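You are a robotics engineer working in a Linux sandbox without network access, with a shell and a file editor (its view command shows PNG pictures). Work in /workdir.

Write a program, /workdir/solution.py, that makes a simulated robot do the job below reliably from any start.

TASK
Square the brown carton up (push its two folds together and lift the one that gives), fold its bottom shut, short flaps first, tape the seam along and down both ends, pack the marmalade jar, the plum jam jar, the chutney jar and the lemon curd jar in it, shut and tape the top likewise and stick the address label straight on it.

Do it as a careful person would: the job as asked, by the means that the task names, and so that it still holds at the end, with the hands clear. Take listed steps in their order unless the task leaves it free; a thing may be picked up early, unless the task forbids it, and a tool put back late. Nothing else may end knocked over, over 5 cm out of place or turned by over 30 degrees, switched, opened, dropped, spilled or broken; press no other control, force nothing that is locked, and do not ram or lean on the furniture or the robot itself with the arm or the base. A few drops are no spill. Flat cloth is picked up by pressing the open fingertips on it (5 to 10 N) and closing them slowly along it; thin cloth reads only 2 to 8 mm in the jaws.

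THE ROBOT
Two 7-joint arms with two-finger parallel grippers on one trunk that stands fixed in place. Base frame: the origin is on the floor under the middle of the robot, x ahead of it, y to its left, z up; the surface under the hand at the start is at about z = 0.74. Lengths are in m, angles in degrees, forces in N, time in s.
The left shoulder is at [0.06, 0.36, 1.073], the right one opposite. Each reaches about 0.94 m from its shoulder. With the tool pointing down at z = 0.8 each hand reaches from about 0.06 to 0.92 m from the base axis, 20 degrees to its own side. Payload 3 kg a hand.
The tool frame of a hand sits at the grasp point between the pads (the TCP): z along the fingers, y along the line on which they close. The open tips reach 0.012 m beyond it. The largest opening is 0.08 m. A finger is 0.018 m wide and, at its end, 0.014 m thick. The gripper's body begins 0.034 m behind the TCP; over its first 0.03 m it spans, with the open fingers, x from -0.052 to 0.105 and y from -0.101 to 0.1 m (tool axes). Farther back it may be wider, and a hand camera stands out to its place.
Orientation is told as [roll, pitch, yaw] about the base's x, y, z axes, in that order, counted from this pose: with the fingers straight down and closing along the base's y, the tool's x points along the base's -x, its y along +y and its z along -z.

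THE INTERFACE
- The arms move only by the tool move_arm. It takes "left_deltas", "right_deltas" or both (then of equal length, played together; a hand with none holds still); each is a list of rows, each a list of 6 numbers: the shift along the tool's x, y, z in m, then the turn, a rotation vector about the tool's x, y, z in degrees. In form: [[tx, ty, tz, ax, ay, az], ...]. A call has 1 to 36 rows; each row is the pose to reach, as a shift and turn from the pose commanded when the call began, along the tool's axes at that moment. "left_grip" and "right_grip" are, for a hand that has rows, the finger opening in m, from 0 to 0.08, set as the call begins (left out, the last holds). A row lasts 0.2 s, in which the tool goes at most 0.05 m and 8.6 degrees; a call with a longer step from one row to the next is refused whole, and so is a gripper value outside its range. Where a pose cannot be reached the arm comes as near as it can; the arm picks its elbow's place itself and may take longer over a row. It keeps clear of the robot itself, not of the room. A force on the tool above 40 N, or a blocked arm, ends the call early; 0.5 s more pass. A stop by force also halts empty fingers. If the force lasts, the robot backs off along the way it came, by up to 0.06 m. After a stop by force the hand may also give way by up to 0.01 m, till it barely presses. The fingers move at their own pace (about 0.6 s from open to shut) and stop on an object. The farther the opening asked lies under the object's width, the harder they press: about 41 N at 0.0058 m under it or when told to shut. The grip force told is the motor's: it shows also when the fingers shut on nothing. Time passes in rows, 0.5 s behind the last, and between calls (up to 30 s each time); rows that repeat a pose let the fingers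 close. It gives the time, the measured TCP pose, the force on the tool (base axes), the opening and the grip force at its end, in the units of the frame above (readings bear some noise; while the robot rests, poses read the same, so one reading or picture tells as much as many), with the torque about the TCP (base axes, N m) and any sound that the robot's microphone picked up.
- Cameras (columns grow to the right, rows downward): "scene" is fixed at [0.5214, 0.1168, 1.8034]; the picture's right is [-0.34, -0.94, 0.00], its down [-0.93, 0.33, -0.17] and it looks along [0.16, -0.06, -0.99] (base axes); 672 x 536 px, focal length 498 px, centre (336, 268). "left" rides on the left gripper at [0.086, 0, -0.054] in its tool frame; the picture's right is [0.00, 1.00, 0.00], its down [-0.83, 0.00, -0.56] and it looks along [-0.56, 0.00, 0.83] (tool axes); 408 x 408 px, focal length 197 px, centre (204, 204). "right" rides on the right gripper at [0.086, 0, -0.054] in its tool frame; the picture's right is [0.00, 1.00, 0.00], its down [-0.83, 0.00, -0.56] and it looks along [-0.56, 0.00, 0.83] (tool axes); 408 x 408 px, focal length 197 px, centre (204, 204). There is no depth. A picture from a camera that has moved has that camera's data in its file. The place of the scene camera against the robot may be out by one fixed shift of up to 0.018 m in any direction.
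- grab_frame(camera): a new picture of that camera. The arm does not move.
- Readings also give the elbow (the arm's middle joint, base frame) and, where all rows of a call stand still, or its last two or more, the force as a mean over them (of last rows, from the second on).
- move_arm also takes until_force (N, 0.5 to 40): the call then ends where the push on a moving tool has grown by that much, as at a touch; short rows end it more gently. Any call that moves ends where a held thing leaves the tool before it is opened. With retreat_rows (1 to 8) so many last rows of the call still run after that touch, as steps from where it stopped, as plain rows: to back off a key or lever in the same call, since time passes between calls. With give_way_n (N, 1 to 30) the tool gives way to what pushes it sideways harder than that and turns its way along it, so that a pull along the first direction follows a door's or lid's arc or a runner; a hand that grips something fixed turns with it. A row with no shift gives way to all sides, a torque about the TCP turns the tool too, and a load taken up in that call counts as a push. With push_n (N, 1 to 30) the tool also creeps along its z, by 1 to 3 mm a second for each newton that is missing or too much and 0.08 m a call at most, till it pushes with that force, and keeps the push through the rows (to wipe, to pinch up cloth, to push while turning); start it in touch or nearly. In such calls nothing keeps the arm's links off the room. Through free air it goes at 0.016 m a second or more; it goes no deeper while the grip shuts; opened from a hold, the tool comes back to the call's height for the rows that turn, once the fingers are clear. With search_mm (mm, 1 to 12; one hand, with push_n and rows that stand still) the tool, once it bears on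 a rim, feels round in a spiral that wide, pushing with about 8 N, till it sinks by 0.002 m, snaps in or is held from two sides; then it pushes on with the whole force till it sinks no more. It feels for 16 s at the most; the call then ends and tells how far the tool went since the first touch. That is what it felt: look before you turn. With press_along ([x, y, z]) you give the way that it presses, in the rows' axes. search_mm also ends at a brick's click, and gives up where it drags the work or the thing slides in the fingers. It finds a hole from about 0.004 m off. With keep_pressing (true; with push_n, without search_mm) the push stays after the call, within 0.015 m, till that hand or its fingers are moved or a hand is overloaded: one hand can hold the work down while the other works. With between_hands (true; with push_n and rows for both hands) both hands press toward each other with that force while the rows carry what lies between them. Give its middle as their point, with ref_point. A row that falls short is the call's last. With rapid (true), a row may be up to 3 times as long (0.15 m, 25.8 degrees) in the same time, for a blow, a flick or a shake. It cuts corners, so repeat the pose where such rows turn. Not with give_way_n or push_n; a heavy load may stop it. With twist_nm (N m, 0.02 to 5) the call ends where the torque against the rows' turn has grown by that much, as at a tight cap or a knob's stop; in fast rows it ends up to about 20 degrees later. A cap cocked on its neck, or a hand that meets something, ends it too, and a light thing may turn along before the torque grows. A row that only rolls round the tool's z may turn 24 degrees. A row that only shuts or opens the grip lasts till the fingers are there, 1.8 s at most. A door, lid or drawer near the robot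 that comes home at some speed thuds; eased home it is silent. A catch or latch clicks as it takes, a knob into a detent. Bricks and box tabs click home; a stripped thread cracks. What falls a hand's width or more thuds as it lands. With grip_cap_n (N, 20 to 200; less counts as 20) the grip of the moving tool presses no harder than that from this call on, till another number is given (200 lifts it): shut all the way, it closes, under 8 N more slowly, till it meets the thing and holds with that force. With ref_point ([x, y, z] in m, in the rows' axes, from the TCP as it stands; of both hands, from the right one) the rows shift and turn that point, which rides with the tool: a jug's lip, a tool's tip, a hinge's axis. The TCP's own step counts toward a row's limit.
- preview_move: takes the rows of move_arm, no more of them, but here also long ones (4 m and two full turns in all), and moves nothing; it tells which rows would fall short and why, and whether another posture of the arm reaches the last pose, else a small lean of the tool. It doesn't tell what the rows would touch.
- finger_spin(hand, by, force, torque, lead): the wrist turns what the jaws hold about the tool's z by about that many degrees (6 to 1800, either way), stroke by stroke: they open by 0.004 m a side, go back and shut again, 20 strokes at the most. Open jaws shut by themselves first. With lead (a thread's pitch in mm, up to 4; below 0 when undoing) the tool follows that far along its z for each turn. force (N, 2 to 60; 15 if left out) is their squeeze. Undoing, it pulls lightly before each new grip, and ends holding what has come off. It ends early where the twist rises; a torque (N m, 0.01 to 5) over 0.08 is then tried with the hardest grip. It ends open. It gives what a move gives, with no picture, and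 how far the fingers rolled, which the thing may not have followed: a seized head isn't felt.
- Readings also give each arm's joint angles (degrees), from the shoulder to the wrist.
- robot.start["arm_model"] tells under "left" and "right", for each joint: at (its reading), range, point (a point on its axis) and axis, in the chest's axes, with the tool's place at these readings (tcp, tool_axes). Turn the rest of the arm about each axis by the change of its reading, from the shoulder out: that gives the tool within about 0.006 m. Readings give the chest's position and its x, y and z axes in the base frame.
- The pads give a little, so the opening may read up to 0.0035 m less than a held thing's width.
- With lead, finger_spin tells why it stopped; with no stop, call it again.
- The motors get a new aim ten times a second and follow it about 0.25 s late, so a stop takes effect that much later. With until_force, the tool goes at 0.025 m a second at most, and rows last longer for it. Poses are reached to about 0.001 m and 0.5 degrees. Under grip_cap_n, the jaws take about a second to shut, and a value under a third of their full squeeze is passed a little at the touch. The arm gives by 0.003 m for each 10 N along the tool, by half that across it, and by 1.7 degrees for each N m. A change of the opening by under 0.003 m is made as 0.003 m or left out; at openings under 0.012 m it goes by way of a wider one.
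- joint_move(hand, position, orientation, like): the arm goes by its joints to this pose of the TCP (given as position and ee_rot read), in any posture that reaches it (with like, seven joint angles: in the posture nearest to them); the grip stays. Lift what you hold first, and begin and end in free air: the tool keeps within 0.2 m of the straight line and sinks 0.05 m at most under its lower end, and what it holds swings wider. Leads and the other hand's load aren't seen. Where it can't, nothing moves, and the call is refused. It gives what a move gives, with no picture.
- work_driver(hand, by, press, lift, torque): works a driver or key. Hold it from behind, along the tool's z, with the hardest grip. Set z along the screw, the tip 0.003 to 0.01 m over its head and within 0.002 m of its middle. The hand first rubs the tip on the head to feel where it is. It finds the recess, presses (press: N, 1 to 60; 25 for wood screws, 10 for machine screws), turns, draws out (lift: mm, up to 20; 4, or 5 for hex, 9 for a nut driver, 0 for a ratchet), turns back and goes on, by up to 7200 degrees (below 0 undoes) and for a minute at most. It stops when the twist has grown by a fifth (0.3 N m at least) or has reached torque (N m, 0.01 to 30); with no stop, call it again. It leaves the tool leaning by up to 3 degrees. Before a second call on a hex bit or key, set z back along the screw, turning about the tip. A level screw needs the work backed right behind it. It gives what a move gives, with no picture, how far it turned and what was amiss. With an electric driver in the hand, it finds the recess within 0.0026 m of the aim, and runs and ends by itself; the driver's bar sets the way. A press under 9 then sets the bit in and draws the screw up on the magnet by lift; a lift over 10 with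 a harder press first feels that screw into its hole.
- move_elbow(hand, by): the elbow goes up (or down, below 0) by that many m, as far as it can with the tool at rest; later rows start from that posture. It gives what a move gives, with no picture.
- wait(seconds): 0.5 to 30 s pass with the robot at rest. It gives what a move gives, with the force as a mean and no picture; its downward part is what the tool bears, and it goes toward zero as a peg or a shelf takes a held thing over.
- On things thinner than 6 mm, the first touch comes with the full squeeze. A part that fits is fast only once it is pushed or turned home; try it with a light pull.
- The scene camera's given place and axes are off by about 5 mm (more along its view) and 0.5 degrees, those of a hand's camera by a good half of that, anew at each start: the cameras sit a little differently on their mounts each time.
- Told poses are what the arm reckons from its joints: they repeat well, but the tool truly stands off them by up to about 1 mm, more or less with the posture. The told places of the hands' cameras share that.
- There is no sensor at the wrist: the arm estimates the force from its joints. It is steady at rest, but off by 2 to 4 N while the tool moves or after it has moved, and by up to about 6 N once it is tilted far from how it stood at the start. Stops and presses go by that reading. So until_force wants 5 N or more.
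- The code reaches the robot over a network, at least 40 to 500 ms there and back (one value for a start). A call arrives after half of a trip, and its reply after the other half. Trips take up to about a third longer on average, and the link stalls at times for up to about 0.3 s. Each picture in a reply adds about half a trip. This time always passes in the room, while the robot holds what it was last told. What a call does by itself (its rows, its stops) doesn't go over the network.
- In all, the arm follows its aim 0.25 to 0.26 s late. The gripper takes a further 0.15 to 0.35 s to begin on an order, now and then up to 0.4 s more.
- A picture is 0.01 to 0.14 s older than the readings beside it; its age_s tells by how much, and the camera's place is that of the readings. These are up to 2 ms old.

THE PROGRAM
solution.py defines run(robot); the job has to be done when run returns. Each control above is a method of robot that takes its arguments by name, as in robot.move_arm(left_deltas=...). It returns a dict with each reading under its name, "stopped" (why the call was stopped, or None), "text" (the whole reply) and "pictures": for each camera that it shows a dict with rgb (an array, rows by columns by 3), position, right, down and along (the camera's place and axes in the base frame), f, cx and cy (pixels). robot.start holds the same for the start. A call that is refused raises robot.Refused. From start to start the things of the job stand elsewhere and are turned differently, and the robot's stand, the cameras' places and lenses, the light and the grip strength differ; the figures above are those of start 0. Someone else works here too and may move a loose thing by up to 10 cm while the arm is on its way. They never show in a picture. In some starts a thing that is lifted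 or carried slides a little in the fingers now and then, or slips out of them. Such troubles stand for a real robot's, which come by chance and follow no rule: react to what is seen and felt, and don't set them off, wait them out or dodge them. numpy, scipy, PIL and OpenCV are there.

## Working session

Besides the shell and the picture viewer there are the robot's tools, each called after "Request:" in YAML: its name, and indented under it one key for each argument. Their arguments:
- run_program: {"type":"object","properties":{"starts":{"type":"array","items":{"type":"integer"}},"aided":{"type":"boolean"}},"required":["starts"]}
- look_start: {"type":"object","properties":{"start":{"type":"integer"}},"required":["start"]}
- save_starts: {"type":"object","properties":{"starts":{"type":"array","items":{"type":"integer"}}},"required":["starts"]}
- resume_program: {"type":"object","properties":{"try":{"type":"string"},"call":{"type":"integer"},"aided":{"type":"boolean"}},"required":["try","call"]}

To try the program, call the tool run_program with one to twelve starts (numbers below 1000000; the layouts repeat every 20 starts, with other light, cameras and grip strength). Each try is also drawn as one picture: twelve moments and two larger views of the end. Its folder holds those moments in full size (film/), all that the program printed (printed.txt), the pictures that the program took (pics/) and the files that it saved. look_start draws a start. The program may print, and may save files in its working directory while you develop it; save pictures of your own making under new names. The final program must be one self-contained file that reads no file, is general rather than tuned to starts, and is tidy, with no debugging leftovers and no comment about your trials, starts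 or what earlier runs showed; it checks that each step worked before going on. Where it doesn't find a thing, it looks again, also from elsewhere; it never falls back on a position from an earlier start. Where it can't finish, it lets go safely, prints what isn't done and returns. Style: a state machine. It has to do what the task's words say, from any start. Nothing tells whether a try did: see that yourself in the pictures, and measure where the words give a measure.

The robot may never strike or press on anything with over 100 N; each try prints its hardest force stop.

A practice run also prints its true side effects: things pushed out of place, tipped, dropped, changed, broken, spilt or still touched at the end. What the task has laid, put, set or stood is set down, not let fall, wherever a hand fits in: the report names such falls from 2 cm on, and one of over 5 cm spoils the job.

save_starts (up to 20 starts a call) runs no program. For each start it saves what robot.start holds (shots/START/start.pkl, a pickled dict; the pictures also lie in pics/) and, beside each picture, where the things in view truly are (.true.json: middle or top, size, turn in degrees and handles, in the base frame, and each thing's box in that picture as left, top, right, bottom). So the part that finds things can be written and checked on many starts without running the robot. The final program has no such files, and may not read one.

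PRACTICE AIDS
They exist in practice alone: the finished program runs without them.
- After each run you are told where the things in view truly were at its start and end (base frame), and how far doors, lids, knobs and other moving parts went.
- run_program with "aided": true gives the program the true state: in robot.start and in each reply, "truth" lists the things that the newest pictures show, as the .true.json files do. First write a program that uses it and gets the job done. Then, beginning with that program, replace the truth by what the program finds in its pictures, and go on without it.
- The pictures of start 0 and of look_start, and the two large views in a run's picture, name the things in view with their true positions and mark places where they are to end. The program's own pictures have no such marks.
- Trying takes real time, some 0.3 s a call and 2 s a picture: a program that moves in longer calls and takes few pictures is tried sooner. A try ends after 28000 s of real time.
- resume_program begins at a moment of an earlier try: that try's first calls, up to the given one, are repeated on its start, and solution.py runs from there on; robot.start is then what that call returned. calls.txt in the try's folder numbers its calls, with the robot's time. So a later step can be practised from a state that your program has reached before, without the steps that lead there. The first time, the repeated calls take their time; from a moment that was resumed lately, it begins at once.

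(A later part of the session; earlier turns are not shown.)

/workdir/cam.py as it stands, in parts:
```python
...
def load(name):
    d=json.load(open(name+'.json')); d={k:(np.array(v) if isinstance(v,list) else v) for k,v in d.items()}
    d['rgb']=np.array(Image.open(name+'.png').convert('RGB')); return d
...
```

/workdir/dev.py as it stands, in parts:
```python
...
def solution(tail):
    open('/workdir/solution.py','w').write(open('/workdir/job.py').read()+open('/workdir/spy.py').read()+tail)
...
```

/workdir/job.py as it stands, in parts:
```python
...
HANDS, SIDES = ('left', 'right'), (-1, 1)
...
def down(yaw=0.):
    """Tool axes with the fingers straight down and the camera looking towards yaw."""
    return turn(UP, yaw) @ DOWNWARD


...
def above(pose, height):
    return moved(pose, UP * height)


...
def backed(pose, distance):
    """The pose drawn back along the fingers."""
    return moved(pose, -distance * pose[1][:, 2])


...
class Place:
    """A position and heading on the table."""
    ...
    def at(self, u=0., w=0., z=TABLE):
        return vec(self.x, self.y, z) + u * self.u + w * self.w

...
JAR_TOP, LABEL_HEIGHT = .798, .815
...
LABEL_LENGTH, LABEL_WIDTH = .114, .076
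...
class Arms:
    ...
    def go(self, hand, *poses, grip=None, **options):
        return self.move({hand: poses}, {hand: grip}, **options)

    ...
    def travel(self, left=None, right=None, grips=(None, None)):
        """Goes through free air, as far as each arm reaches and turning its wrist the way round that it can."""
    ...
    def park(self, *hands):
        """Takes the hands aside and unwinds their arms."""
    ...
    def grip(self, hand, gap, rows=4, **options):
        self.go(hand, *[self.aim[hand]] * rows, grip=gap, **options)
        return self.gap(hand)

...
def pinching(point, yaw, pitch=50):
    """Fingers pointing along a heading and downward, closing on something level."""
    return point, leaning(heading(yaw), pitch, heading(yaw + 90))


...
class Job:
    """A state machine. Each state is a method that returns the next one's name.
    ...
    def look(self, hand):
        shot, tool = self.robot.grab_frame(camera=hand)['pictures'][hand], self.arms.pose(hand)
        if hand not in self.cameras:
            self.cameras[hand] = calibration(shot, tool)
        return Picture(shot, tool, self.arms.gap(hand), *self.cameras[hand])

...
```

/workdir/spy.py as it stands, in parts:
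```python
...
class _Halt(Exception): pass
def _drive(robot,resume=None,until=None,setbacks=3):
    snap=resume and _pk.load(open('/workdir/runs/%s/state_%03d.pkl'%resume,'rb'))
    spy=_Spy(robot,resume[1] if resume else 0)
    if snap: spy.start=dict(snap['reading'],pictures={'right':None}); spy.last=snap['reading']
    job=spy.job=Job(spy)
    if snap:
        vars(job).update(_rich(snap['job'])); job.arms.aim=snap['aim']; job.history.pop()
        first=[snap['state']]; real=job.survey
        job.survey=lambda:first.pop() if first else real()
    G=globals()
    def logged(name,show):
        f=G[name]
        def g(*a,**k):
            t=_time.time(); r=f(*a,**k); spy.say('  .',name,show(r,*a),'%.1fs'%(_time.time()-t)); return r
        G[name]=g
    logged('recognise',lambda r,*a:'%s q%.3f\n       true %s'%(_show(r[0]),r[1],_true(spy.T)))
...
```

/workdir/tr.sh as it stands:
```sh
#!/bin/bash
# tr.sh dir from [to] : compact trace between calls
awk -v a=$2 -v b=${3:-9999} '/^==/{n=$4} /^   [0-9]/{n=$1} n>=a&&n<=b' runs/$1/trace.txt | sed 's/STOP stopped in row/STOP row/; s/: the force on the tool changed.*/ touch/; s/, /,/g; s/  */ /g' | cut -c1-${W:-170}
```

Request:
run_program:
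  starts: [13,15,17,16,23,31,30,20]
  aided: true

```text
start 13: the program ran to its end; ended at 275 s after 107 calls; force stops 0; side effects: none; picture: runs/067_start13/film.png
truly, at the start (base frame, m): brown carton middle [0.518, -0.041, 0.742], turned -106.0 degrees; marmalade jar middle [0.431, 0.357, 0.771], turned -113.0 degrees; brown carton inside top [0.475, -0.028, 0.818], turned -106.0 degrees; plum jam jar middle [0.415, 0.277, 0.771], turned -104.0 degrees; chutney jar middle [0.512, 0.341, 0.771], turned -95.0 degrees; lemon curd jar middle [0.495, 0.26, 0.771], turned -86.0 degrees; address label middle [0.651, 0.201, 0.815], turned -80.0 degrees; red tray middle [0.463, 0.309, 0.746], turned -101.0 degrees; brown carton left bottom flap middle [0.445, 0.012, 0.748], turned to 0.0 degrees (shut 90.0, open 0.0); brown carton front bottom flap middle [0.433, -0.015, 0.742], turned to 0.0 degrees (shut 90.0, open 0.0); brown carton back bottom flap middle [0.39, -0.159, 0.751], turned to 0.0 degrees (shut 90.0, open 0.0); orange t-shirt middle [0.559, 0.614, 0.772], its own corners (two of the hem, then the upper outer ends) [[0.471, 0.606, 0.742], [0.544, 0.619, 0.741], [0.604, 0.516, 0.741], [0.5, 0.69, 0.741]], the middle of its top edge [0.646, 0.591, 0.742], 21% lying open; brown carton left wall middle [0.526, -0.012, 0.748], turned to 2.0 degrees (shut 90.0, open 0.0); brown carton back wall middle [0.475, -0.184, 0.751], turned to 178.0 degrees (shut 90.0, open 0.0); brown carton left top flap middle [0.608, -0.036, 0.748], turned to 0.0 degrees (shut 90.0, open 0.0); brown carton front top flap middle [0.603, -0.066, 0.742], turned to 0.0 degrees (shut 90.0, open 0.0)
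truly, at the end (base frame, m): brown carton middle [0.568, -0.113, 0.742], turned -109.0 degrees; brown carton inside top [0.525, -0.099, 0.818], turned -109.0 degrees; chutney jar middle [0.512, 0.341, 0.771], turned -95.0 degrees; lemon curd jar middle [0.495, 0.26, 0.771], turned -86.0 degrees; address label middle [0.651, 0.201, 0.815], turned -80.0 degrees; brown carton back bottom flap middle [0.456, -0.167, 0.868], turned to 0.0 degrees (shut 90.0, open 0.0); brown carton left bottom flap middle [0.507, -0.026, 0.806], turned to 0.0 degrees (shut 90.0, open 0.0); brown carton back wall middle [0.54, -0.195, 0.868], turned to 125.5 degrees (shut 90.0, open 0.0); brown carton front bottom flap middle [0.484, -0.085, 0.742], turned to 0.1 degrees (shut 90.0, open 0.0); brown carton right bottom flap middle [0.439, -0.228, 0.804], turned to 0.0 degrees (shut 90.0, open 0.0); brown carton left wall middle [0.588, -0.053, 0.806], turned to 54.5 degrees (shut 90.0, open 0.0); brown carton right wall middle [0.52, -0.255, 0.804], turned to 54.5 degrees (shut 90.0, open 0.0); brown carton back top flap middle [0.624, -0.224, 0.868], turned to 0.0 degrees (shut 90.0, open 0.0); brown carton left top flap middle [0.668, -0.081, 0.806], turned to 0.0 degrees (shut 90.0, open 0.0); brown carton right top flap middle [0.6, -0.282, 0.804], turned to -0.0 degrees (shut 90.0, open 0.0); brown carton front top flap middle [0.652, -0.141, 0.742], turned to 0.2 degrees (shut 90.0, open 0.0)
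truly, parts that move: brown carton left bottom flap turns from 90 (shut) to 0 (open) degrees: 0 at the start, 0 to 0 on the way, 0 at the end; brown carton front bottom flap turns from 90 (shut) to 0 (open) degrees: 0 at the start, 0 to 0.1 on the way, 0.1 at the end; brown carton back bottom flap turns from 90 (shut) to 0 (open) degrees: 0 at the start, 0 to 0 on the way, 0 at the end; brown carton left wall turns from 90 (shut) to 0 (open) degrees: 2 at the start, 2 to 103.1 on the way, 54.5 at the end; brown carton back wall turns from 90 (shut) to 0 (open) degrees: 178 at the start, 76.9 to 178 on the way, 125.5 at the end; brown carton left top flap turns from 90 (shut) to 0 (open) degrees: 0 at the start, 0 to 0 on the way, 0 at the end; brown carton front top flap turns from 90 (shut) to 0 (open) degrees: 0 at the start, 0 to 0.3 on the way, 0.2 at the end; brown carton back top flap turns from 90 (shut) to 0 (open) degrees: 0 at the start, 0 to 0 on the way, 0 at the end
stand: the left hand cannot reach [ 0.45 -0.11  0.89]
stand: the left hand cannot reach [ 0.45 -0.11  0.89]
stand: the left hand cannot reach [ 0.45 -0.11  0.89]
stand: the left hand cannot reach [ 0.45 -0.12  0.89]
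stand: the left hand cannot reach [ 0.45 -0.11  0.89]
stand: the left hand cannot reach [ 0.45 -0.12  0.88]
stand: the left hand cannot reach [ 0.45 -0.11  0.89]
halted at recover call 107
survey square stand recover stand recover stand recover stand recover stand recover stand recover stand recover

start 15: the program ran to its end; ended at 990 s after 434 calls; force stops 0; side effects: parcel label is still touched; picture: runs/067_start15/film.png
truly, at the start (base frame, m): marmalade jar middle [0.348, 0.191, 0.771], turned -121.0 degrees; brown carton inside top [0.37, -0.14, 0.818], turned -90.0 degrees; plum jam jar middle [0.322, 0.114, 0.771], turned -112.0 degrees; chutney jar middle [0.426, 0.165, 0.771], turned -103.0 degrees; lemon curd jar middle [0.4, 0.087, 0.771], turned -94.0 degrees; address label middle [0.539, 0.115, 0.815], turned -90.0 degrees; brown carton left top flap middle [0.5, -0.11, 0.748], turned to 0.0 degrees (shut 90.0, open 0.0); brown carton front top flap middle [0.504, -0.14, 0.742], turned to 0.0 degrees (shut 90.0, open 0.0); orange t-shirt middle [0.458, 0.514, 0.772], its own corners (two of the hem, then the upper outer ends) [[0.371, 0.507, 0.742], [0.444, 0.519, 0.741], [0.504, 0.416, 0.741], [0.4, 0.59, 0.741]], the middle of its top edge [0.546, 0.491, 0.742], 21% lying open; brown carton left wall middle [0.415, -0.11, 0.748], turned to 2.0 degrees (shut 90.0, open 0.0); brown carton back top flap middle [0.504, -0.29, 0.751], turned to 0.0 degrees (shut 90.0, open 0.0); carton leaflet middle [0.76, -0.215, 0.873], turned -90.0 degrees; brown carton back wall middle [0.415, -0.29, 0.751], turned to 178.0 degrees (shut 90.0, open 0.0); brown carton right top flap middle [0.5, -0.32, 0.744], turned to -0.0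 degrees (shut 90.0, open 0.0); label feeder middle [0.565, 0.115, 0.777], turned -90.0 degrees; brown carton left bottom flap middle [0.33, -0.11, 0.748], turned to 0.0 degrees (shut 90.0, open 0.0)
truly, at the end (base frame, m): brown carton middle [0.539, -0.263, 0.792], turned -118.0 degrees; address label middle [0.367, 0.162, 1.137], turned 56.0 degrees; red tape gun middle [0.444, -0.531, 0.769], turned 11.0 degrees; brown carton right top flap middle [0.438, -0.289, 0.839], turned to 90.0 degrees (shut 90.0, open 0.0); brown carton right wall middle [0.42, -0.323, 0.792], turned to 88.9 degrees (shut 90.0, open 0.0); brown carton front top flap middle [0.505, -0.245, 0.843], turned to 90.3 degrees (shut 90.0, open 0.0); yellow tea towel middle [0.588, -0.787, 0.768], its own corners [[0.585, -0.83, 0.741], [0.556, -0.908, 0.741], [0.638, -0.792, 0.741], [0.634, -0.652, 0.741]], 19% lying open; brown carton back top flap middle [0.436, -0.211, 0.843], turned to 90.3 degrees (shut 90.0, open 0.0)
truly, parts that move: brown carton left top flap turns from 90 (shut) to 0 (open) degrees: 0 at the start, -131.6 to 118.6 on the way, 90 at the end; brown carton front top flap turns from 90 (shut) to 0 (open) degrees: 0 at the start, -130.2 to 90.3 on the way, 90.3 at the end; brown carton left wall turns from 90 (shut) to 0 (open) degrees: 2 at the start, 2 to 102.8 on the way, 88.9 at the end; brown carton back top flap turns from 90 (shut) to 0 (open) degrees: 0 at the start, -128.7 to 90.3 on the way, 90.3 at the end; brown carton back wall turns from 90 (shut) to 0 (open) degrees: 178 at the start, 77.2 to 178 on the way, 91.1 at the end; brown carton right top flap turns from 90 (shut) to 0 (open) degrees: -0 at the start, -130 to 117.5 on the way, 90 at the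 end; brown carton left bottom flap turns from 90 (shut) to 0 (open) degrees: 0 at the start, 0 to 156 on the way, 89.7 at the end; brown carton right wall turns from 90 (shut) to 0 (open) degrees: 2 at the start, 2 to 102.8 on the way, 88.9 at the end
take_label: the label is not between the fingers
take_label: the label is not to be found
take_label: the label is not to be found
take_label: the label is not to be found
take_label: the label is not to be found
take_label: the label is not to be found
take_label: the label is not to be found
halted at recover call 434
survey shove square stand fold_short fold_long hold_down take_gun lay_tape turn_round hold_down lay_tape return_gun shove tumble stand spread_long spread_short pack pack pack pack fold_short shut_top take_gun lay_tape turn_round shove hold_down lay_tape return_gun take_label recover take_label recover take_label recover take_label recover take_label recover take_label recover take_label recover

start 17: the program ran to its end; ended at 857 s after 406 calls; force stops 0; side effects: none; picture: runs/067_start17/film.png
truly, at the start (base frame, m): brown carton middle [0.392, -0.244, 0.742], turned -100.0 degrees; marmalade jar middle [0.399, -0.045, 0.771], turned 75.0 degrees; brown carton inside top [0.348, -0.236, 0.818], turned -100.0 degrees; plum jam jar middle [0.403, 0.036, 0.771], turned 84.0 degrees; chutney jar middle [0.318, -0.041, 0.771], turned 93.0 degrees; lemon curd jar middle [0.322, 0.04, 0.771], turned 102.0 degrees; address label middle [0.541, 0.006, 0.815], turned -85.0 degrees; label feeder middle [0.567, 0.008, 0.777], turned -85.0 degrees; red tray middle [0.361, -0.002, 0.746], turned 87.0 degrees; brown carton back top flap middle [0.453, -0.407, 0.751], turned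 to 0.0 degrees (shut 90.0, open 0.0); brown carton back wall middle [0.366, -0.392, 0.751], turned to 178.0 degrees (shut 90.0, open 0.0); brown carton front top flap middle [0.479, -0.26, 0.742], turned to 0.0 degrees (shut 90.0, open 0.0); brown carton left top flap middle [0.481, -0.229, 0.748], turned to 0.0 degrees (shut 90.0, open 0.0); orange t-shirt middle [0.458, 0.414, 0.772], its own corners (two of the hem, then the upper outer ends) [[0.371, 0.407, 0.742], [0.444, 0.419, 0.741], [0.504, 0.316, 0.741], [0.4, 0.49, 0.741]], the middle of its top edge [0.546, 0.391, 0.742], 21% lying open; brown carton left wall middle [0.397, -0.214, 0.748], turned to 2.0 degrees (shut 90.0, open 0.0); carton leaflet middle [0.791, -0.358, 0.873], turned -82.0 degrees
truly, at the end (base frame, m): brown carton middle [0.55, -0.289, 0.792], turned -118.0 degrees; address label middle [0.504, -0.267, 0.845], turned 152.0 degrees; red tape gun middle [0.468, -0.618, 0.769], turned 7.0 degrees; brown carton right top flap middle [0.448, -0.315, 0.839], turned to 90.0 degrees (shut 90.0, open 0.0); brown carton right wall middle [0.431, -0.349, 0.792], turned to 88.9 degrees (shut 90.0, open 0.0); label feeder middle [0.567, 0.008, 0.777], turned -85.0 degrees; brown carton front top flap middle [0.516, -0.271, 0.843], turned to 90.3 degrees (shut 90.0, open 0.0); red tray middle [0.36, -0.003, 0.746], turned 87.0 degrees; brown carton back top flap middle [0.446, -0.237, 0.843], turned to 90.3 degrees (shut 90.0, open 0.0); orange t-shirt middle [0.458, 0.414, 0.772], its own corners (two of the hem, then the upper outer ends) [[0.371, 0.407, 0.742], [0.444, 0.419, 0.741], [0.504, 0.316, 0.741], [0.4, 0.49, 0.741]], the middle of its top edge [0.546, 0.391, 0.742], 21% lying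 open; brown carton left top flap middle [0.514, -0.194, 0.839], turned to 90.0 degrees (shut 90.0, open 0.0); brown carton left wall middle [0.531, -0.16, 0.792], turned to 88.9 degrees (shut 90.0, open 0.0)
truly, parts that move: brown carton back top flap turns from 90 (shut) to 0 (open) degrees: 0 at the start, -129.6 to 90.3 on the way, 90.3 at the end; brown carton back wall turns from 90 (shut) to 0 (open) degrees: 178 at the start, 76.7 to 178 on the way, 91.1 at the end; brown carton front top flap turns from 90 (shut) to 0 (open) degrees: 0 at the start, -131.2 to 90.3 on the way, 90.3 at the end; brown carton left top flap turns from 90 (shut) to 0 (open) degrees: 0 at the start, -132.5 to 118.7 on the way, 90 at the end; brown carton left wall turns from 90 (shut) to 0 (open) degrees: 2 at the start, 2 to 103.3 on the way, 88.9 at the end; brown carton back bottom flap turns from 90 (shut) to 0 (open) degrees: 0 at the start, -12.4 to 90.5 on the way, 90 at the end; brown carton front bottom flap turns from 90 (shut) to 0 (open) degrees: 0 at the start, -1.4 to 90.5 on the way, 90 at the end; brown carton left bottom flap turns from 90 (shut) to 0 (open) degrees: 0 at the start, 0 to 155.2 on the way, 89.7 at the end
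The carton is packed, taped and labelled.
survey shove square stand fold_short fold_long hold_down take_gun lay_tape turn_round hold_down lay_tape return_gun shove tumble stand spread_long spread_short pack pack pack pack fold_short shut_top take_gun lay_tape turn_round shove hold_down lay_tape return_gun hold_down take_gun lay_tape return_gun take_label stick_label

start 16: the program ran to its end; ended at 820 s after 357 calls; force stops 0; side effects: none; picture: runs/067_start16/film.png
truly, at the start (base frame, m): marmalade jar middle [0.336, 0.057, 0.771], turned -100.0 degrees; brown carton inside top [0.407, -0.221, 0.818], turned -76.0 degrees; plum jam jar middle [0.339, -0.025, 0.771], turned -91.0 degrees; chutney jar middle [0.418, 0.06, 0.771], turned -82.0 degrees; lemon curd jar middle [0.421, -0.022, 0.771], turned -73.0 degrees; address label middle [0.54, -0.004, 0.815], turned -97.0 degrees; brown carton back top flap middle [0.572, -0.335, 0.751], turned to 0.0 degrees (shut 90.0, open 0.0); brown carton back wall middle [0.486, -0.356, 0.751], turned to 178.0 degrees (shut 90.0, open 0.0); brown carton right wall middle [0.493, -0.385, 0.744], turned to 2.0 degrees (shut 90.0, open 0.0); carton leaflet middle [0.798, -0.32, 0.873], turned -91.0 degrees; brown carton front top flap middle [0.537, -0.189, 0.742], turned to 0.0 degrees (shut 90.0, open 0.0); brown carton back bottom flap middle [0.399, -0.377, 0.751], turned to 0.0 degrees (shut 90.0, open 0.0); brown carton right bottom flap middle [0.41, -0.405, 0.744], turned to -0.0 degrees (shut 90.0, open 0.0); brown carton left top flap middle [0.526, -0.161, 0.748], turned to 0.0 degrees (shut 90.0, open 0.0); label feeder middle [0.566, -0.007, 0.777], turned -97.0 degrees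; brown carton left wall middle [0.443, -0.181, 0.748], turned to 2.0 degrees (shut 90.0, open 0.0)
truly, at the end (base frame, m): brown carton middle [0.548, -0.28, 0.792], turned -125.0 degrees; address label middle [0.507, -0.254, 0.845], turned 145.0 degrees; red tape gun middle [0.423, -0.645, 0.769], turned 13.0 degrees; brown carton right top flap middle [0.444, -0.292, 0.839], turned to 90.0 degrees (shut 90.0, open 0.0); label feeder middle [0.566, -0.007, 0.777], turned -97.0 degrees; brown carton right wall middle [0.423, -0.324, 0.792], turned to 88.9 degrees (shut 90.0, open 0.0); red tray middle [0.378, 0.017, 0.746], turned -88.0 degrees; brown carton front top flap middle [0.517, -0.258, 0.843], turned to 90.3 degrees (shut 90.0, open 0.0); brown carton back top flap middle [0.452, -0.215, 0.843], turned to 90.3 degrees (shut 90.0, open 0.0); brown carton left top flap middle [0.524, -0.181, 0.839], turned to 90.0 degrees (shut 90.0, open 0.0); brown carton left wall middle [0.545, -0.149, 0.792], turned to 88.9 degrees (shut 90.0, open 0.0)
truly, parts that move: brown carton back top flap turns from 90 (shut) to 0 (open) degrees: 0 at the start, -129.7 to 90.3 on the way, 90.3 at the end; brown carton back wall turns from 90 (shut) to 0 (open) degrees: 178 at the start, 76.9 to 178 on the way, 91.1 at the end; brown carton right wall turns from 90 (shut) to 0 (open) degrees: 2 at the start, 2 to 103.1 on the way, 88.9 at the end; brown carton front top flap turns from 90 (shut) to 0 (open) degrees: 0 at the start, -129.9 to 90.3 on the way, 90.3 at the end; brown carton back bottom flap turns from 90 (shut) to 0 (open) degrees: 0 at the start, -18.4 to 90.4 on the way, 90 at the end; brown carton right bottom flap turns from 90 (shut) to 0 (open) degrees: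 -0 at the start, -0 to 156.8 on the way, 89.7 at the end; brown carton left top flap turns from 90 (shut) to 0 (open) degrees: 0 at the start, -132.1 to 118.7 on the way, 90 at the end; brown carton left wall turns from 90 (shut) to 0 (open) degrees: 2 at the start, 2 to 103.1 on the way, 88.9 at the end
The carton is packed, taped and labelled.
survey shove square stand fold_short fold_long hold_down take_gun lay_tape turn_round hold_down lay_tape return_gun shove tumble stand spread_long spread_short pack pack pack pack fold_short shut_top take_gun lay_tape turn_round hold_down lay_tape return_gun take_label stick_label

start 23: the program ran to its end; ended at 975 s after 407 calls; force stops 1, the hardest at 45 N; side effects: none; picture: runs/067_start23/film.png
truly, at the start (base frame, m): brown carton middle [0.536, -0.194, 0.742], turned -95.0 degrees; marmalade jar middle [0.429, 0.155, 0.771], turned -98.0 degrees; brown carton inside top [0.491, -0.19, 0.818], turned -95.0 degrees; plum jam jar middle [0.434, 0.073, 0.771], turned -89.0 degrees; chutney jar middle [0.511, 0.16, 0.771], turned -80.0 degrees; lemon curd jar middle [0.516, 0.078, 0.771], turned -71.0 degrees; address label middle [0.663, 0.132, 0.815], turned -120.0 degrees; brown carton left wall middle [0.538, -0.164, 0.748], turned to 2.0 degrees (shut 90.0, open 0.0); brown carton left bottom flap middle [0.454, -0.157, 0.748], turned to 0.0 degrees (shut 90.0, open 0.0); brown carton front bottom flap middle [0.447, -0.187, 0.742], turned to 0.0 degrees (shut 90.0, open 0.0); brown carton left top flap middle [0.623, -0.171, 0.748], turned to 0.0 degrees (shut 90.0, open 0.0); brown carton front top flap middle [0.624, -0.201, 0.742], turned to 0.0 degrees (shut 90.0,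 open 0.0); brown carton back wall middle [0.523, -0.343, 0.751], turned to 178.0 degrees (shut 90.0, open 0.0); label feeder middle [0.686, 0.119, 0.777], turned -120.0 degrees; brown carton back bottom flap middle [0.435, -0.336, 0.751], turned to 0.0 degrees (shut 90.0, open 0.0); brown carton back top flap middle [0.612, -0.351, 0.751], turned to 0.0 degrees (shut 90.0, open 0.0)
truly, at the end (base frame, m): brown carton middle [0.544, -0.254, 0.792], turned -119.0 degrees; address label middle [0.502, -0.232, 0.845], turned 151.0 degrees; red tape gun middle [0.563, -0.56, 0.769], turned 10.0 degrees; red tray middle [0.472, 0.116, 0.746], turned -86.0 degrees; brown carton right top flap middle [0.442, -0.277, 0.839], turned to 90.0 degrees (shut 90.0, open 0.0); brown carton right wall middle [0.424, -0.311, 0.792], turned to 88.9 degrees (shut 90.0, open 0.0); label feeder middle [0.686, 0.119, 0.777], turned -120.0 degrees; brown carton front top flap middle [0.511, -0.235, 0.843], turned to 90.3 degrees (shut 90.0, open 0.0); brown carton left top flap middle [0.51, -0.158, 0.839], turned to 90.0 degrees (shut 90.0, open 0.0); brown carton left wall middle [0.528, -0.124, 0.792], turned to 88.9 degrees (shut 90.0, open 0.0); brown carton back top flap middle [0.442, -0.2, 0.843], turned to 90.3 degrees (shut 90.0, open 0.0)
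truly, parts that move: brown carton left wall turns from 90 (shut) to 0 (open) degrees: 2 at the start, 2 to 103 on the way, 88.9 at the end; brown carton left bottom flap turns from 90 (shut) to 0 (open) degrees: 0 at the start, 0 to 164.4 on the way, 89.7 at the end; brown carton front bottom flap turns from 90 (shut) to 0 (open) degrees: 0 at the start, -1 to 90.3 on the way, 90 at the end; brown carton left top flap turns from 90 (shut) to 0 (open) degrees: 0 at the start, -132 to 118.2 on the way, 90 at the end; brown carton front top flap turns from 90 (shut) to 0 (open) degrees: 0 at the start, -131.2 to 90.3 on the way, 90.3 at the end; brown carton back wall turns from 90 (shut) to 0 (open) degrees: 178 at the start, 77 to 178 on the way, 91.1 at the end; brown carton back bottom flap turns from 90 (shut) to 0 (open) degrees: 0 at the start, -12.1 to 90.3 on the way, 90 at the end; brown carton back top flap turns from 90 (shut) to 0 (open) degrees: 0 at the start, -129.2 to 90.3 on the way, 90.3 at the end
shut_top: stopped in row 3 (left hand): the force on the tool passed its limit at 45 N (the readings are from after the stop); the commanded pose is now the measured one
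The carton is packed, taped and labelled.
survey shove square stand fold_short fold_long hold_down take_gun lay_tape turn_round hold_down lay_tape return_gun tumble stand spread_long spread_short pack pack pack pack fold_short shut_top take_gun lay_tape return_gun shut_top recover shut_top take_gun lay_tape turn_round hold_down lay_tape return_gun take_label stick_label

start 31: the program ran to its end; ended at 786 s after 373 calls; force stops 0; side effects: none; picture: runs/067_start31/film.png
truly, at the start (base frame, m): marmalade jar middle [0.348, 0.088, 0.771], turned -19.0 degrees; brown carton inside top [0.378, -0.33, 0.818], turned 2.0 degrees; plum jam jar middle [0.429, 0.078, 0.771], turned -10.0 degrees; chutney jar middle [0.359, 0.169, 0.771], turned -1.0 degrees; lemon curd jar middle [0.44, 0.159, 0.771], turned 8.0 degrees; address label middle [0.563, 0.066, 0.815], turned -97.0 degrees; brown carton back wall middle [0.526, -0.28, 0.751], turned to 178.0 degrees (shut 90.0, open 0.0); brown carton back bottom flap middle [0.529, -0.368, 0.751], turned to 0.0 degrees (shut 90.0, open 0.0); brown carton back top flap middle [0.522, -0.191, 0.751], turned to 0.0 degrees (shut 90.0, open 0.0); brown carton right top flap middle [0.553, -0.194, 0.744], turned to -0.0 degrees (shut 90.0, open 0.0); brown carton front bottom flap middle [0.38, -0.374, 0.742], turned to 0.0 degrees (shut 90.0, open 0.0); label feeder middle [0.588, 0.062, 0.777], turned -97.0 degrees; brown carton left wall middle [0.346, -0.287, 0.748], turned to 2.0 degrees (shut 90.0, open 0.0); brown carton left bottom flap middle [0.349, -0.372, 0.748], turned to 0.0 degrees (shut 90.0, open 0.0); brown carton front top flap middle [0.373, -0.197, 0.742], turned to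 0.0 degrees (shut 90.0, open 0.0); brown carton left top flap middle [0.343, -0.202, 0.748], turned to 0.0 degrees (shut 90.0, open 0.0)
truly, at the end (base frame, m): brown carton middle [0.548, -0.261, 0.792], turned -124.0 degrees; address label middle [0.51, -0.237, 0.845], turned 146.0 degrees; red tape gun middle [0.457, -0.539, 0.769], turned -13.0 degrees; red tray middle [0.394, 0.123, 0.746], turned -7.0 degrees; label feeder middle [0.588, 0.062, 0.777], turned -97.0 degrees; brown carton right top flap middle [0.445, -0.275, 0.839], turned to 90.0 degrees (shut 90.0, open 0.0); brown carton right wall middle [0.424, -0.307, 0.792], turned to 88.9 degrees (shut 90.0, open 0.0); brown carton front top flap middle [0.517, -0.24, 0.843], turned to 90.3 degrees (shut 90.0, open 0.0); brown carton left top flap middle [0.523, -0.163, 0.839], turned to 90.0 degrees (shut 90.0, open 0.0); brown carton left wall middle [0.544, -0.131, 0.792], turned to 88.9 degrees (shut 90.0, open 0.0); brown carton back top flap middle [0.451, -0.198, 0.843], turned to 90.3 degrees (shut 90.0, open 0.0); brown carton back wall middle [0.42, -0.177, 0.792], turned to 91.1 degrees (shut 90.0, open 0.0)
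truly, parts that move: brown carton back wall turns from 90 (shut) to 0 (open) degrees: 178 at the start, 76.8 to 178 on the way, 91.1 at the end; brown carton back bottom flap turns from 90 (shut) to 0 (open) degrees: 0 at the start, -11.4 to 90.4 on the way, 90 at the end; brown carton back top flap turns from 90 (shut) to 0 (open) degrees: 0 at the start, -129.8 to 90.3 on the way, 90.3 at the end; brown carton right top flap turns from 90 (shut) to 0 (open) degrees: -0 at the start, -130 to 118.7 on the way, 90 at the end; brown carton front bottom flap turns from 90 (shut) to 0 (open) degrees: 0 at the start, -0.8 to 90.4 on the way, 90 at the end; brown carton left wall turns from 90 (shut) to 0 (open) degrees: 2 at the start, 2 to 103.2 on the way, 88.9 at the end; brown carton left bottom flap turns from 90 (shut) to 0 (open) degrees: 0 at the start, 0 to 163.5 on the way, 89.7 at the end; brown carton front top flap turns from 90 (shut) to 0 (open) degrees: 0 at the start, -128.5 to 90.3 on the way, 90.3 at the end
The carton is packed, taped and labelled.
survey shove shove square stand fold_short fold_long hold_down take_gun lay_tape turn_round hold_down lay_tape return_gun shove tumble stand spread_long spread_short pack pack pack pack fold_short fold_short shut_top take_gun lay_tape turn_round hold_down lay_tape return_gun take_label stick_label

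start 30: the program ran to its end; ended at 779 s after 369 calls; force stops 0; side effects: none; picture: runs/067_start30/film.png
truly, at the start (base frame, m): brown carton middle [0.467, -0.167, 0.742], turned -109.0 degrees; marmalade jar middle [0.33, 0.054, 0.771], turned -16.0 degrees; brown carton inside top [0.425, -0.153, 0.818], turned -109.0 degrees; plum jam jar middle [0.412, 0.049, 0.771], turned -7.0 degrees; chutney jar middle [0.335, 0.136, 0.771], turned 2.0 degrees; lemon curd jar middle [0.417, 0.131, 0.771], turned 11.0 degrees; address label middle [0.534, 0.095, 0.815], turned -87.0 degrees; brown carton left top flap middle [0.557, -0.167, 0.748], turned to 0.0 degrees (shut 90.0, open 0.0); brown carton front top flap middle [0.551, -0.196, 0.742], turned to 0.0 degrees (shut 90.0, open 0.0); carton leaflet middle [0.767, -0.269, 0.873], turned -104.0 degrees; label feeder middle [0.56, 0.096, 0.777], turned -87.0 degrees; brown carton left wall middle [0.477, -0.139, 0.748], turned to 2.0 degrees (shut 90.0, open 0.0); brown carton back top flap middle [0.502, -0.338, 0.751], turned to 0.0 degrees (shut 90.0, open 0.0); brown carton back wall middle [0.418, -0.309, 0.751], turned to 178.0 degrees (shut 90.0, open 0.0); brown carton left bottom flap middle [0.397, -0.111, 0.748], turned to 0.0 degrees (shut 90.0, open 0.0); brown carton front bottom flap middle [0.383, -0.138, 0.742], turned to 0.0 degrees (shut 90.0, open 0.0)
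truly, at the end (base frame, m): brown carton middle [0.542, -0.261, 0.792], turned -125.0 degrees; address label middle [0.501, -0.236, 0.845], turned 146.0 degrees; red tape gun middle [0.45, -0.532, 0.769], turned 18.0 degrees; label feeder middle [0.56, 0.096, 0.777], turned -87.0 degrees; red tray middle [0.374, 0.092, 0.746], turned -4.0 degrees; brown carton right top flap middle [0.439, -0.275, 0.839], turned to 90.0 degrees (shut 90.0, open 0.0); brown carton right wall middle [0.417, -0.307, 0.792], turned to 89.0 degrees (shut 90.0, open 0.0); brown carton front top flap middle [0.511, -0.24, 0.843], turned to 90.3 degrees (shut 90.0, open 0.0); brown carton left top flap middle [0.517, -0.163, 0.839], turned to 90.0 degrees (shut 90.0, open 0.0); yellow tea towel middle [0.588, -0.787, 0.768], its own corners [[0.585, -0.83, 0.741], [0.556, -0.908, 0.741], [0.638, -0.792, 0.741], [0.634, -0.652, 0.741]], 19% lying open; brown carton left wall middle [0.538, -0.131, 0.792], turned to 89.0 degrees (shut 90.0, open 0.0); brown carton back top flap middle [0.445, -0.198, 0.843], turned to 90.3 degrees (shut 90.0, open 0.0)
truly, parts that move: brown carton left top flap turns from 90 (shut) to 0 (open) degrees: 0 at the start, -134.3 to 118.7 on the way, 90 at the end; brown carton front top flap turns from 90 (shut) to 0 (open) degrees: 0 at the start, -129.9 to 90.3 on the way, 90.3 at the end; brown carton left wall turns from 90 (shut) to 0 (open) degrees: 2 at the start, 2 to 103.3 on the way, 89 at the end; brown carton back top flap turns from 90 (shut) to 0 (open) degrees: 0 at the start, -129.2 to 90.3 on the way, 90.3 at the end; brown carton back wall turns from 90 (shut) to 0 (open) degrees: 178 at the start, 76.7 to 178 on the way, 91 at the end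; brown carton left bottom flap turns from 90 (shut) to 0 (open) degrees: 0 at the start, 0 to 164.4 on the way, 89.7 at the end; brown carton front bottom flap turns from 90 (shut) to 0 (open) degrees: 0 at the start, -0.7 to 90.4 on the way, 90 at the end; brown carton back bottom flap turns from 90 (shut) to 0 (open) degrees: 0 at the start, -16 to 90.3 on the way, 90 at the end
The carton is packed, taped and labelled.
survey shove shove square stand fold_short fold_long hold_down take_gun lay_tape turn_round hold_down lay_tape return_gun shove tumble stand spread_long spread_short pack pack pack pack fold_short shut_top take_gun lay_tape turn_round hold_down lay_tape return_gun take_label stick_label

start 20: the program ran to its end; ended at 941 s after 418 calls; force stops 1, the hardest at 62 N; side effects: none; picture: runs/067_start20/film.png
truly, at the start (base frame, m): brown carton middle [0.704, -0.175, 0.742], turned -79.0 degrees; marmalade jar middle [0.624, 0.238, 0.771], turned -119.0 degrees; brown carton inside top [0.66, -0.184, 0.818], turned -79.0 degrees; plum jam jar middle [0.6, 0.16, 0.771], turned -110.0 degrees; chutney jar middle [0.702, 0.214, 0.771], turned -101.0 degrees; lemon curd jar middle [0.678, 0.136, 0.771], turned -92.0 degrees; address label middle [0.847, 0.098, 0.815], turned -85.0 degrees; brown carton left bottom flap middle [0.614, -0.162, 0.748], turned to 0.0 degrees (shut 90.0, open 0.0); brown carton front bottom flap middle [0.616, -0.192, 0.742], turned to 0.0 degrees (shut 90.0, open 0.0); brown carton left wall middle [0.698, -0.145, 0.748], turned to 2.0 degrees (shut 90.0, open 0.0); brown carton back bottom flap middle [0.645, -0.339, 0.751], turned to 0.0 degrees (shut 90.0, open 0.0); red tray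 middle [0.651, 0.187, 0.746], turned -107.0 degrees; brown carton back wall middle [0.732, -0.322, 0.751], turned to 178.0 degrees (shut 90.0, open 0.0); orange t-shirt middle [0.758, 0.514, 0.772], its own corners (two of the hem, then the upper outer ends) [[0.671, 0.507, 0.742], [0.744, 0.519, 0.741], [0.804, 0.416, 0.741], [0.7, 0.59, 0.741]], the middle of its top edge [0.846, 0.491, 0.742], 21% lying open; brown carton left top flap middle [0.781, -0.129, 0.748], turned to 0.0 degrees (shut 90.0, open 0.0); brown carton front top flap middle [0.791, -0.158, 0.742], turned to 0.0 degrees (shut 90.0, open 0.0)
truly, at the end (base frame, m): brown carton middle [0.676, -0.208, 0.792], turned -120.0 degrees; address label middle [0.632, -0.189, 0.845], turned 151.0 degrees; red tray middle [0.651, 0.187, 0.746], turned -107.0 degrees; brown carton back top flap middle [0.574, -0.153, 0.843], turned to 90.3 degrees (shut 90.0, open 0.0); brown carton left top flap middle [0.643, -0.112, 0.839], turned to 90.0 degrees (shut 90.0, open 0.0); brown carton right top flap middle [0.574, -0.231, 0.839], turned to 90.0 degrees (shut 90.0, open 0.0); brown carton right wall middle [0.556, -0.264, 0.792], turned to 89.0 degrees (shut 90.0, open 0.0); brown carton back wall middle [0.541, -0.135, 0.792], turned to 91.0 degrees (shut 90.0, open 0.0); red tape gun middle [0.731, -0.518, 0.769], turned 6.0 degrees; brown carton left wall middle [0.661, -0.078, 0.792], turned to 89.0 degrees (shut 90.0, open 0.0)
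truly, parts that move: brown carton left bottom flap turns from 90 (shut) to 0 (open) degrees: 0 at the start, 0 to 165.2 on the way, 89.7 at the end; brown carton front bottom flap turns from 90 (shut) to 0 (open) degrees: 0 at the start, -0.5 to 90.3 on the way, 90 at the end; brown carton left wall turns from 90 (shut) to 0 (open) degrees: 2 at the start, 2 to 102.8 on the way, 89 at the end; brown carton back bottom flap turns from 90 (shut) to 0 (open) degrees: 0 at the start, -17.2 to 90.3 on the way, 90 at the end; brown carton back wall turns from 90 (shut) to 0 (open) degrees: 178 at the start, 77.2 to 178 on the way, 91 at the end; brown carton left top flap turns from 90 (shut) to 0 (open) degrees: 0 at the start, -133.5 to 118.8 on the way, 90 at the end; brown carton front top flap turns from 90 (shut) to 0 (open) degrees: 0 at the start, -128.9 to 90.3 on the way, 90.3 at the end; brown carton back top flap turns from 90 (shut) to 0 (open) degrees: 0 at the start, -130.2 to 90.3 on the way, 90.3 at the end
pack: stopped in row 5 (left hand): the held thing left the tool; the commanded pose is now the measured one
pack: stopped in row 4 (left hand): the force on the tool passed its limit at 62 N (the readings are from after the stop); the commanded pose is now the measured one
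The carton is packed, taped and labelled.
survey shove square stand fold_short fold_long hold_down take_gun lay_tape turn_round shove hold_down lay_tape return_gun shove tumble stand spread_long spread_short pack recover pack pack recover pack pack pack fold_short shut_top take_gun lay_tape turn_round hold_down lay_tape return_gun take_label stick_label
```

```bash
cd /workdir; python3 an.py 067 | cut -c1-150 | uniq | head -60
```

```text
067_start13
   minq 0.13
   stand@19 the left hand cannot reach [ 0.45 -0.11  0.89]
   stand@34 the left hand cannot reach [ 0.45 -0.11  0.89]
   stand@48 the left hand cannot reach [ 0.45 -0.11  0.89]
   stand@62 the left hand cannot reach [ 0.45 -0.12  0.89]
   stand@76 the left hand cannot reach [ 0.45 -0.11  0.89]
   stand@90 the left hand cannot reach [ 0.45 -0.12  0.88]
   stand@104 the left hand cannot reach [ 0.45 -0.11  0.89]
067_start15
   minq 0.12
   take_label@332 the label is not between the fingers
   take_label@354 relook ['(0.6286 0.0864 10.0) q0.25 0.1s', '(0.6438 0.0256 -35.3) q0.23 0.1s']
   take_label@354 the label is not to be found
   take_label@369 relook ['(0.5616 0.0674 3.7) q0.22 0.1s', '(0.5576 0.1356 0.7) q0.16 0.2s']
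   take_label@369 the label is not to be found
   take_label@384 relook ['(0.5626 0.0674 6.2) q0.23 0.2s', '(0.4700 0.0816 -34.3) q0.21 0.2s']
   take_label@384 the label is not to be found
   take_label@399 relook ['(0.5626 0.0706 8.0) q0.22 0.2s', '(0.5610 0.1396 -0.7) q0.18 0.2s']
   take_label@399 the label is not to be found
   take_label@414 relook ['(0.6108 0.0744 6.7) q0.20 0.2s', '(0.5562 0.1354 0.7) q0.14 0.2s']
   take_label@414 the label is not to be found
   take_label@429 relook ['(0.5660 0.0552 8.2) q0.13 0.2s', '(0.4892 0.0066 -35.3) q0.19 0.2s']
   take_label@429 the label is not to be found
067_start16 minq 0.11
067_start17
   minq 0.10
   inspect@327 . taped (1, False) 0.0s
067_start20
   minq 0.02
   pack@181 stopped in row 5 (left hand): the held thing left the tool
   pack@214 stopped in row 4 (left hand): the force on the tool passed its limit at 62 N
067_start23
   minq 0.10
   shut_top@281 stopped in row 3 (left hand): the force on the tool passed its limit at 45 N
067_start30 minq 0.12
067_start31 minq 0.12
```

```bash
cd /workdir && W=130 ./tr.sh 067_start15 332 347; echo; W=150 ./tr.sh 067_start13 8 28; cat runs/067_start15/calls.txt | sed -n 335,344p | tr '\n' ';'
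```

```text
== take_label call 332 t809
 333 t814.7 m L [0.449,0.15,1.1] F[-0.4,-2.3,0.1] g0.0799 q[-16,-26,40,134,18,67,14] R [0.482,-0.551,1.099] F[-1.3,0.9,-1.3] g0.07
 334 t817.0 j L [0.45,0.15,1.1] F[-1.8,-1.2,1.8] g0.0799 q[24,-20,4,135,1,64,27] 
 335 t818.6 m L [0.505,0.115,0.98] F[-2.0,-1.6,1.0] g0.0799 q[24,0,5,133,0,47,28] 
 . locate (0.5366 0.1150 0.0) q0.59 0.2s
 337 t823.6 m L [0.458,0.115,0.848] F[-0.4,0.2,1.1] g0.0400 q[21,11,15,148,-127,36,65] 
 338 t825.5 m L [0.488,0.114,0.83] F[0.2,-1.4,1.3] g0.0400 q[19,17,14,143,-130,36,66] 
 339 t827.5 m L [0.488,0.114,0.831] F[-1.3,-1.0,1.4] g0.0140 q[19,17,14,143,-130,36,65] 
 340 t828.6 m L [0.488,0.114,0.837] F[-1.6,-1.2,0.2] g0.0140 q[19,16,14,143,-129,36,65] 
 341 t830.9 m L [0.489,0.115,0.839] F[0.4,-0.6,7.3] g0.0004 q[19,15,14,143,-130,36,65] 
 342 t833.0 m L [0.465,0.114,0.874] F[1.1,-0.6,0.0] g0.0000 q[20,7,15,148,-124,33,61] 
 343 t835.7 m L [0.437,0.115,1.03] F[-1.1,-1.5,-0.5] g0.0000 q[39,-20,-4,152,-22,34,-38] 
 SETBACK the label is not between the fingers
== recover call 343 t836
 344 t837.3 m L [0.437,0.115,1.03] F[-0.7,-1.1,0.4] g0.0000 q[39,-20,-4,152,-22,34,-38] 
 345 t838.6 m R [0.482,-0.55,1.1] F[0.0,-0.3,-0.9] g0.0799 q[-6,-16,-18,131,-5,65,-20] 
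 346 t840.4 m R [0.482,-0.551,1.129] F[-0.3,0.6,-0.5] g0.0799 q[-6,-18,-17,128,-5,69,-20] 
 347 t841.4 m R [0.482,-0.55,1.149] F[-0.4,-0.4,-0.8] g0.0799 q[-6,-18,-17,126,-5,72,-20] 

 8 t25.7 m L [0.553,0.074,0.901] F[-0.5,-0.7,-2.0] g0.0000 q[28,17,1,124,8,38,97] R [0.442,-0.305,0.896] F[-0.8,0.7,-0.3] g0.0000 q[37,-8,-30,157,-14,
 11 t29.7 m L [0.553,0.073,0.777] F[-0.7,-0.9,-1.5] g0.0000 q[28,33,2,122,10,25,95] R [0.442,-0.305,0.776] F[-0.6,0.1,-0.7] g0.0000 q[32,18,-18,155,13
 12 t31.0 m L [0.554,0.073,0.754] F[-1.6,-0.7,-1.0] g0.0000 q[28,36,2,121,10,22,94] R [0.442,-0.305,0.754] F[0.4,0.7,-1.4] g0.0000 q[28,22,-14,154,15,
 13 t33.9 m L [0.552,0.066,0.756] F[4.4,17.8,-2.2] g0.0000 q[29,36,1,120,9,23,96] R [0.444,-0.295,0.772] F[-4.4,-17.7,0.2] g0.0000 q[35,19,-20,154,15,
 14 t41.8 m L [0.6,-0.033,0.814] F[-0.8,1.8,-5.0] g0.0000 q[-11,56,42,101,37,41,58] R [0.523,-0.26,0.903] F[0.8,-1.1,-0.6] g0.0000 q[58,12,-41,134,-11
 15 t44.9 m L [0.613,0.004,0.756] F[-1.9,-0.2,2.7] g0.0000 q[9,49,22,101,22,32,75] R [0.509,-0.299,0.876] F[0.1,1.2,-0.5] g0.0000 q[55,13,-42,138,-14,
 16 t46.7 m L [0.62,0.024,0.994] F[-1.1,-0.2,-2.9] g0.0000 q[5,23,22,104,24,54,83] R [0.502,-0.318,1.016] F[0.1,0.5,0.2] g0.0000 q[55,-10,-41,134,-26,
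== inspect call 16 t47
 17 t52.4 m L [0.599,-0.036,1.07] F[0.4,-1.3,-1.8] g0.0800 q[1,28,44,89,-21,72,-61] R [0.521,-0.263,1.07] F[-1.2,-0.8,0.0] g0.0796 q[59,-18,-45,133,-1
 . recognise (0.5506 -0.1560 -108.7) lying skew 56 flaps [0,0,0,0] q0.131
 true {'bottom_c': [0.5095,-0.139,0.805],'yaw': -108.6,'bottom': [None,0,0,0],'top_c': [0.602,-0.1705,0.805],'top': [0,0,0,0],'skew': 54} 1.0s
== stand call 19 t52
 20 t61.5 m L [0.414,-0.072,1.038] F[-0.7,0.6,-1.0] g0.0800 q[-47,53,95,142,-144,37,24] R [0.48,-0.55,1.1] F[-1.7,1.7,-1.2] g0.0796 q[31,-25,-49,131,-
 21 t63.0 m L [0.413,-0.072,0.918] F[-1.8,0.7,-0.8] g0.0800 q[-39,71,78,143,-164,48,22] left hand out of reach,approached as far as the arm can: row 4
 22 t63.9 m L [0.42,-0.08,0.915] F[-1.5,1.0,-1.5] g0.0800 q[-38,75,77,141,-163,48,18] left hand out of reach,approached as far as the arm can: row 1 (
 SETBACK the left hand cannot reach [ 0.45 -0.11 0.89]
== recover call 22 t64
 23 t65.0 m R [0.48,-0.55,1.1] F[-0.4,0.5,-1.9] g0.0796 q[31,-25,-49,131,-21,68,-8] 
 24 t66.2 m R [0.48,-0.55,1.131] F[0.7,2.7,-1.8] g0.0796 q[30,-26,-47,127,-20,72,-8] 
 25 t67.1 m R [0.48,-0.549,1.15] F[-0.4,0.6,-1.1] g0.0796 q[30,-27,-46,125,-20,75,-8] 
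 26 t68.2 m L [0.42,-0.08,0.915] F[-1.5,0.8,-1.3] g0.0800 q[-38,75,77,141,-164,48,18] 
 27 t69.7 m L [0.402,-0.058,0.927] F[-0.7,1.1,-2.9] g0.0800 q[-43,73,80,146,-162,49,19] 
 28 t71.3 m L [0.403,-0.058,1.06] F[-0.2,0.4,-1.9] g0.0800 q[-50,67,99,147,-138,45,9] 
335 818.6 s move_arm;336 819.0 s grab_frame;337 823.6 s move_arm;338 825.5 s move_arm;339 827.5 s move_arm;340 828.6 s move_arm;341 830.9 s move_arm;342 833.0 s move_arm;343 835.7 s move_arm;344 837.3 s move_arm;
```

```bash
cd /workdir && cat > x.py <<'E'
"""experiment: x.py 'run_start' call  < body (has job, arms, spy)"""
import sys
from dev import *
body=''.join('        '+l for l in sys.stdin)
solution('''
def run(robot):
    def experiment(job):
        arms=job.arms; spy=job.robot; say=spy.say
%s
        raise _Halt('experiment')
    state=_pk.load(open('/workdir/runs/%s/state_%03d.pkl','rb'))['state']
    Job.experiment=experiment
    _drive(robot,resume=(%r,%d),first='experiment')
'''%(body,sys.argv[1],int(sys.argv[2]),sys.argv[1],int(sys.argv[2])))
E
sed -i "s/def _drive(robot,resume=None,until=None,setbacks=3):/def _drive(robot,resume=None,until=None,setbacks=3,first=None):/; s/first=\[snap\['state'\]\]; real/first=[first or snap['state']]; real/" spy.py
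python3 x.py 067_start15 332 <<'E'
arms.park(*HANDS)
label=Place(.5366,.115,0)
arms.travel((label.at(-.03, z=.98), down(label.yaw)))
pinch = backed(pinching(label.at(.018 - LABEL_LENGTH / 2, z=LABEL_HEIGHT + .008), label.yaw), .012)
arms.go('left', above(backed(pinch, .06), .1), above(backed(pinch, .04), -.008), grip=.04)
arms.go('left', above(pinch, -.008), step=.012)
job.look('left')
arms.go('left', pinch, step=.012)
job.look('left')
arms.grip('left', .014)
job.look('left')
arms.go('left', above(pinch, .006))
job.look('left')
arms.grip('left', 0)
job.look('left')
arms.go('left', above(backed(pinch, .03), .024), step=.008)
job.look('left')
arms.go('left', above(backed(pinch, .06), .08), pinching(label.at(-.1, z=1.03), label.yaw, 20), step=.02)
job.look('left')
job.look('right')
E
```

```text
(no output)
```

Request:
resume_program:
  try: "067_start15"
  call: 332
  aided: true

```text
start 15: the program ran to its end; ended at 840 s after 19 calls; force stops 0; side effects: parcel label is still touched; picture: runs/068_start15/film.png
truly, at the start (base frame, m): marmalade jar middle [0.348, 0.191, 0.771], turned -121.0 degrees; brown carton inside top [0.37, -0.14, 0.818], turned -90.0 degrees; plum jam jar middle [0.322, 0.114, 0.771], turned -112.0 degrees; chutney jar middle [0.426, 0.165, 0.771], turned -103.0 degrees; lemon curd jar middle [0.4, 0.087, 0.771], turned -94.0 degrees; address label middle [0.539, 0.115, 0.815], turned -90.0 degrees; brown carton left top flap middle [0.5, -0.11, 0.748], turned to 0.0 degrees (shut 90.0, open 0.0); brown carton front top flap middle [0.504, -0.14, 0.742], turned to 0.0 degrees (shut 90.0, open 0.0); orange t-shirt middle [0.458, 0.514, 0.772], its own corners (two of the hem, then the upper outer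 ends) [[0.371, 0.507, 0.742], [0.444, 0.519, 0.741], [0.504, 0.416, 0.741], [0.4, 0.59, 0.741]], the middle of its top edge [0.546, 0.491, 0.742], 21% lying open; brown carton left wall middle [0.415, -0.11, 0.748], turned to 2.0 degrees (shut 90.0, open 0.0); brown carton back top flap middle [0.504, -0.29, 0.751], turned to 0.0 degrees (shut 90.0, open 0.0); carton leaflet middle [0.76, -0.215, 0.873], turned -90.0 degrees; brown carton back wall middle [0.415, -0.29, 0.751], turned to 178.0 degrees (shut 90.0, open 0.0); brown carton right top flap middle [0.5, -0.32, 0.744], turned to -0.0 degrees (shut 90.0, open 0.0); label feeder middle [0.565, 0.115, 0.777], turned -90.0 degrees; brown carton left bottom flap middle [0.33, -0.11, 0.748], turned to 0.0 degrees (shut 90.0, open 0.0)
truly, at the end (base frame, m): brown carton middle [0.539, -0.263, 0.792], turned -118.0 degrees; address label middle [0.453, 0.115, 0.975], turned -90.0 degrees; label feeder middle [0.565, 0.115, 0.777], turned -90.0 degrees; red tray middle [0.374, 0.139, 0.746], turned -109.0 degrees; red tape gun middle [0.444, -0.531, 0.769], turned 11.0 degrees; brown carton left wall middle [0.52, -0.134, 0.792], turned to 88.9 degrees (shut 90.0, open 0.0); brown carton right top flap middle [0.438, -0.289, 0.839], turned to 90.0 degrees (shut 90.0, open 0.0); brown carton back top flap middle [0.436, -0.211, 0.843], turned to 90.3 degrees (shut 90.0, open 0.0); brown carton right wall middle [0.42, -0.323, 0.792], turned to 88.9 degrees (shut 90.0, open 0.0); brown carton back wall middle [0.402, -0.193, 0.792], turned to 91.1 degrees (shut 90.0, open 0.0); brown carton front top flap middle [0.505, -0.245, 0.843], turned to 90.3 degrees (shut 90.0, open 0.0); yellow tea towel middle [0.588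, -0.787, 0.768], its own corners [[0.585, -0.83, 0.741], [0.556, -0.908, 0.741], [0.638, -0.792, 0.741], [0.634, -0.652, 0.741]], 19% lying open
truly, parts that move: brown carton left top flap turns from 90 (shut) to 0 (open) degrees: 0 at the start, -131.6 to 118.6 on the way, 90 at the end; brown carton front top flap turns from 90 (shut) to 0 (open) degrees: 0 at the start, -130.2 to 90.3 on the way, 90.3 at the end; brown carton left wall turns from 90 (shut) to 0 (open) degrees: 2 at the start, 2 to 102.8 on the way, 88.9 at the end; brown carton back top flap turns from 90 (shut) to 0 (open) degrees: 0 at the start, -128.7 to 90.3 on the way, 90.3 at the end; brown carton back wall turns from 90 (shut) to 0 (open) degrees: 178 at the start, 77.2 to 178 on the way, 91.1 at the end; brown carton right top flap turns from 90 (shut) to 0 (open) degrees: -0 at the start, -130 to 117.5 on the way, 90 at the end; brown carton left bottom flap turns from 90 (shut) to 0 (open) degrees: 0 at the start, 0 to 156 on the way, 89.7 at the end; brown carton right wall turns from 90 (shut) to 0 (open) degrees: 2 at the start, 2 to 102.8 on the way, 88.9 at the end
halted at experiment call 351
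survey shove square stand fold_short fold_long hold_down take_gun lay_tape turn_round hold_down lay_tape return_gun shove tumble stand spread_long spread_short pack pack pack pack fold_short shut_top take_gun lay_tape turn_round shove hold_down lay_tape return_gun survey experiment
```

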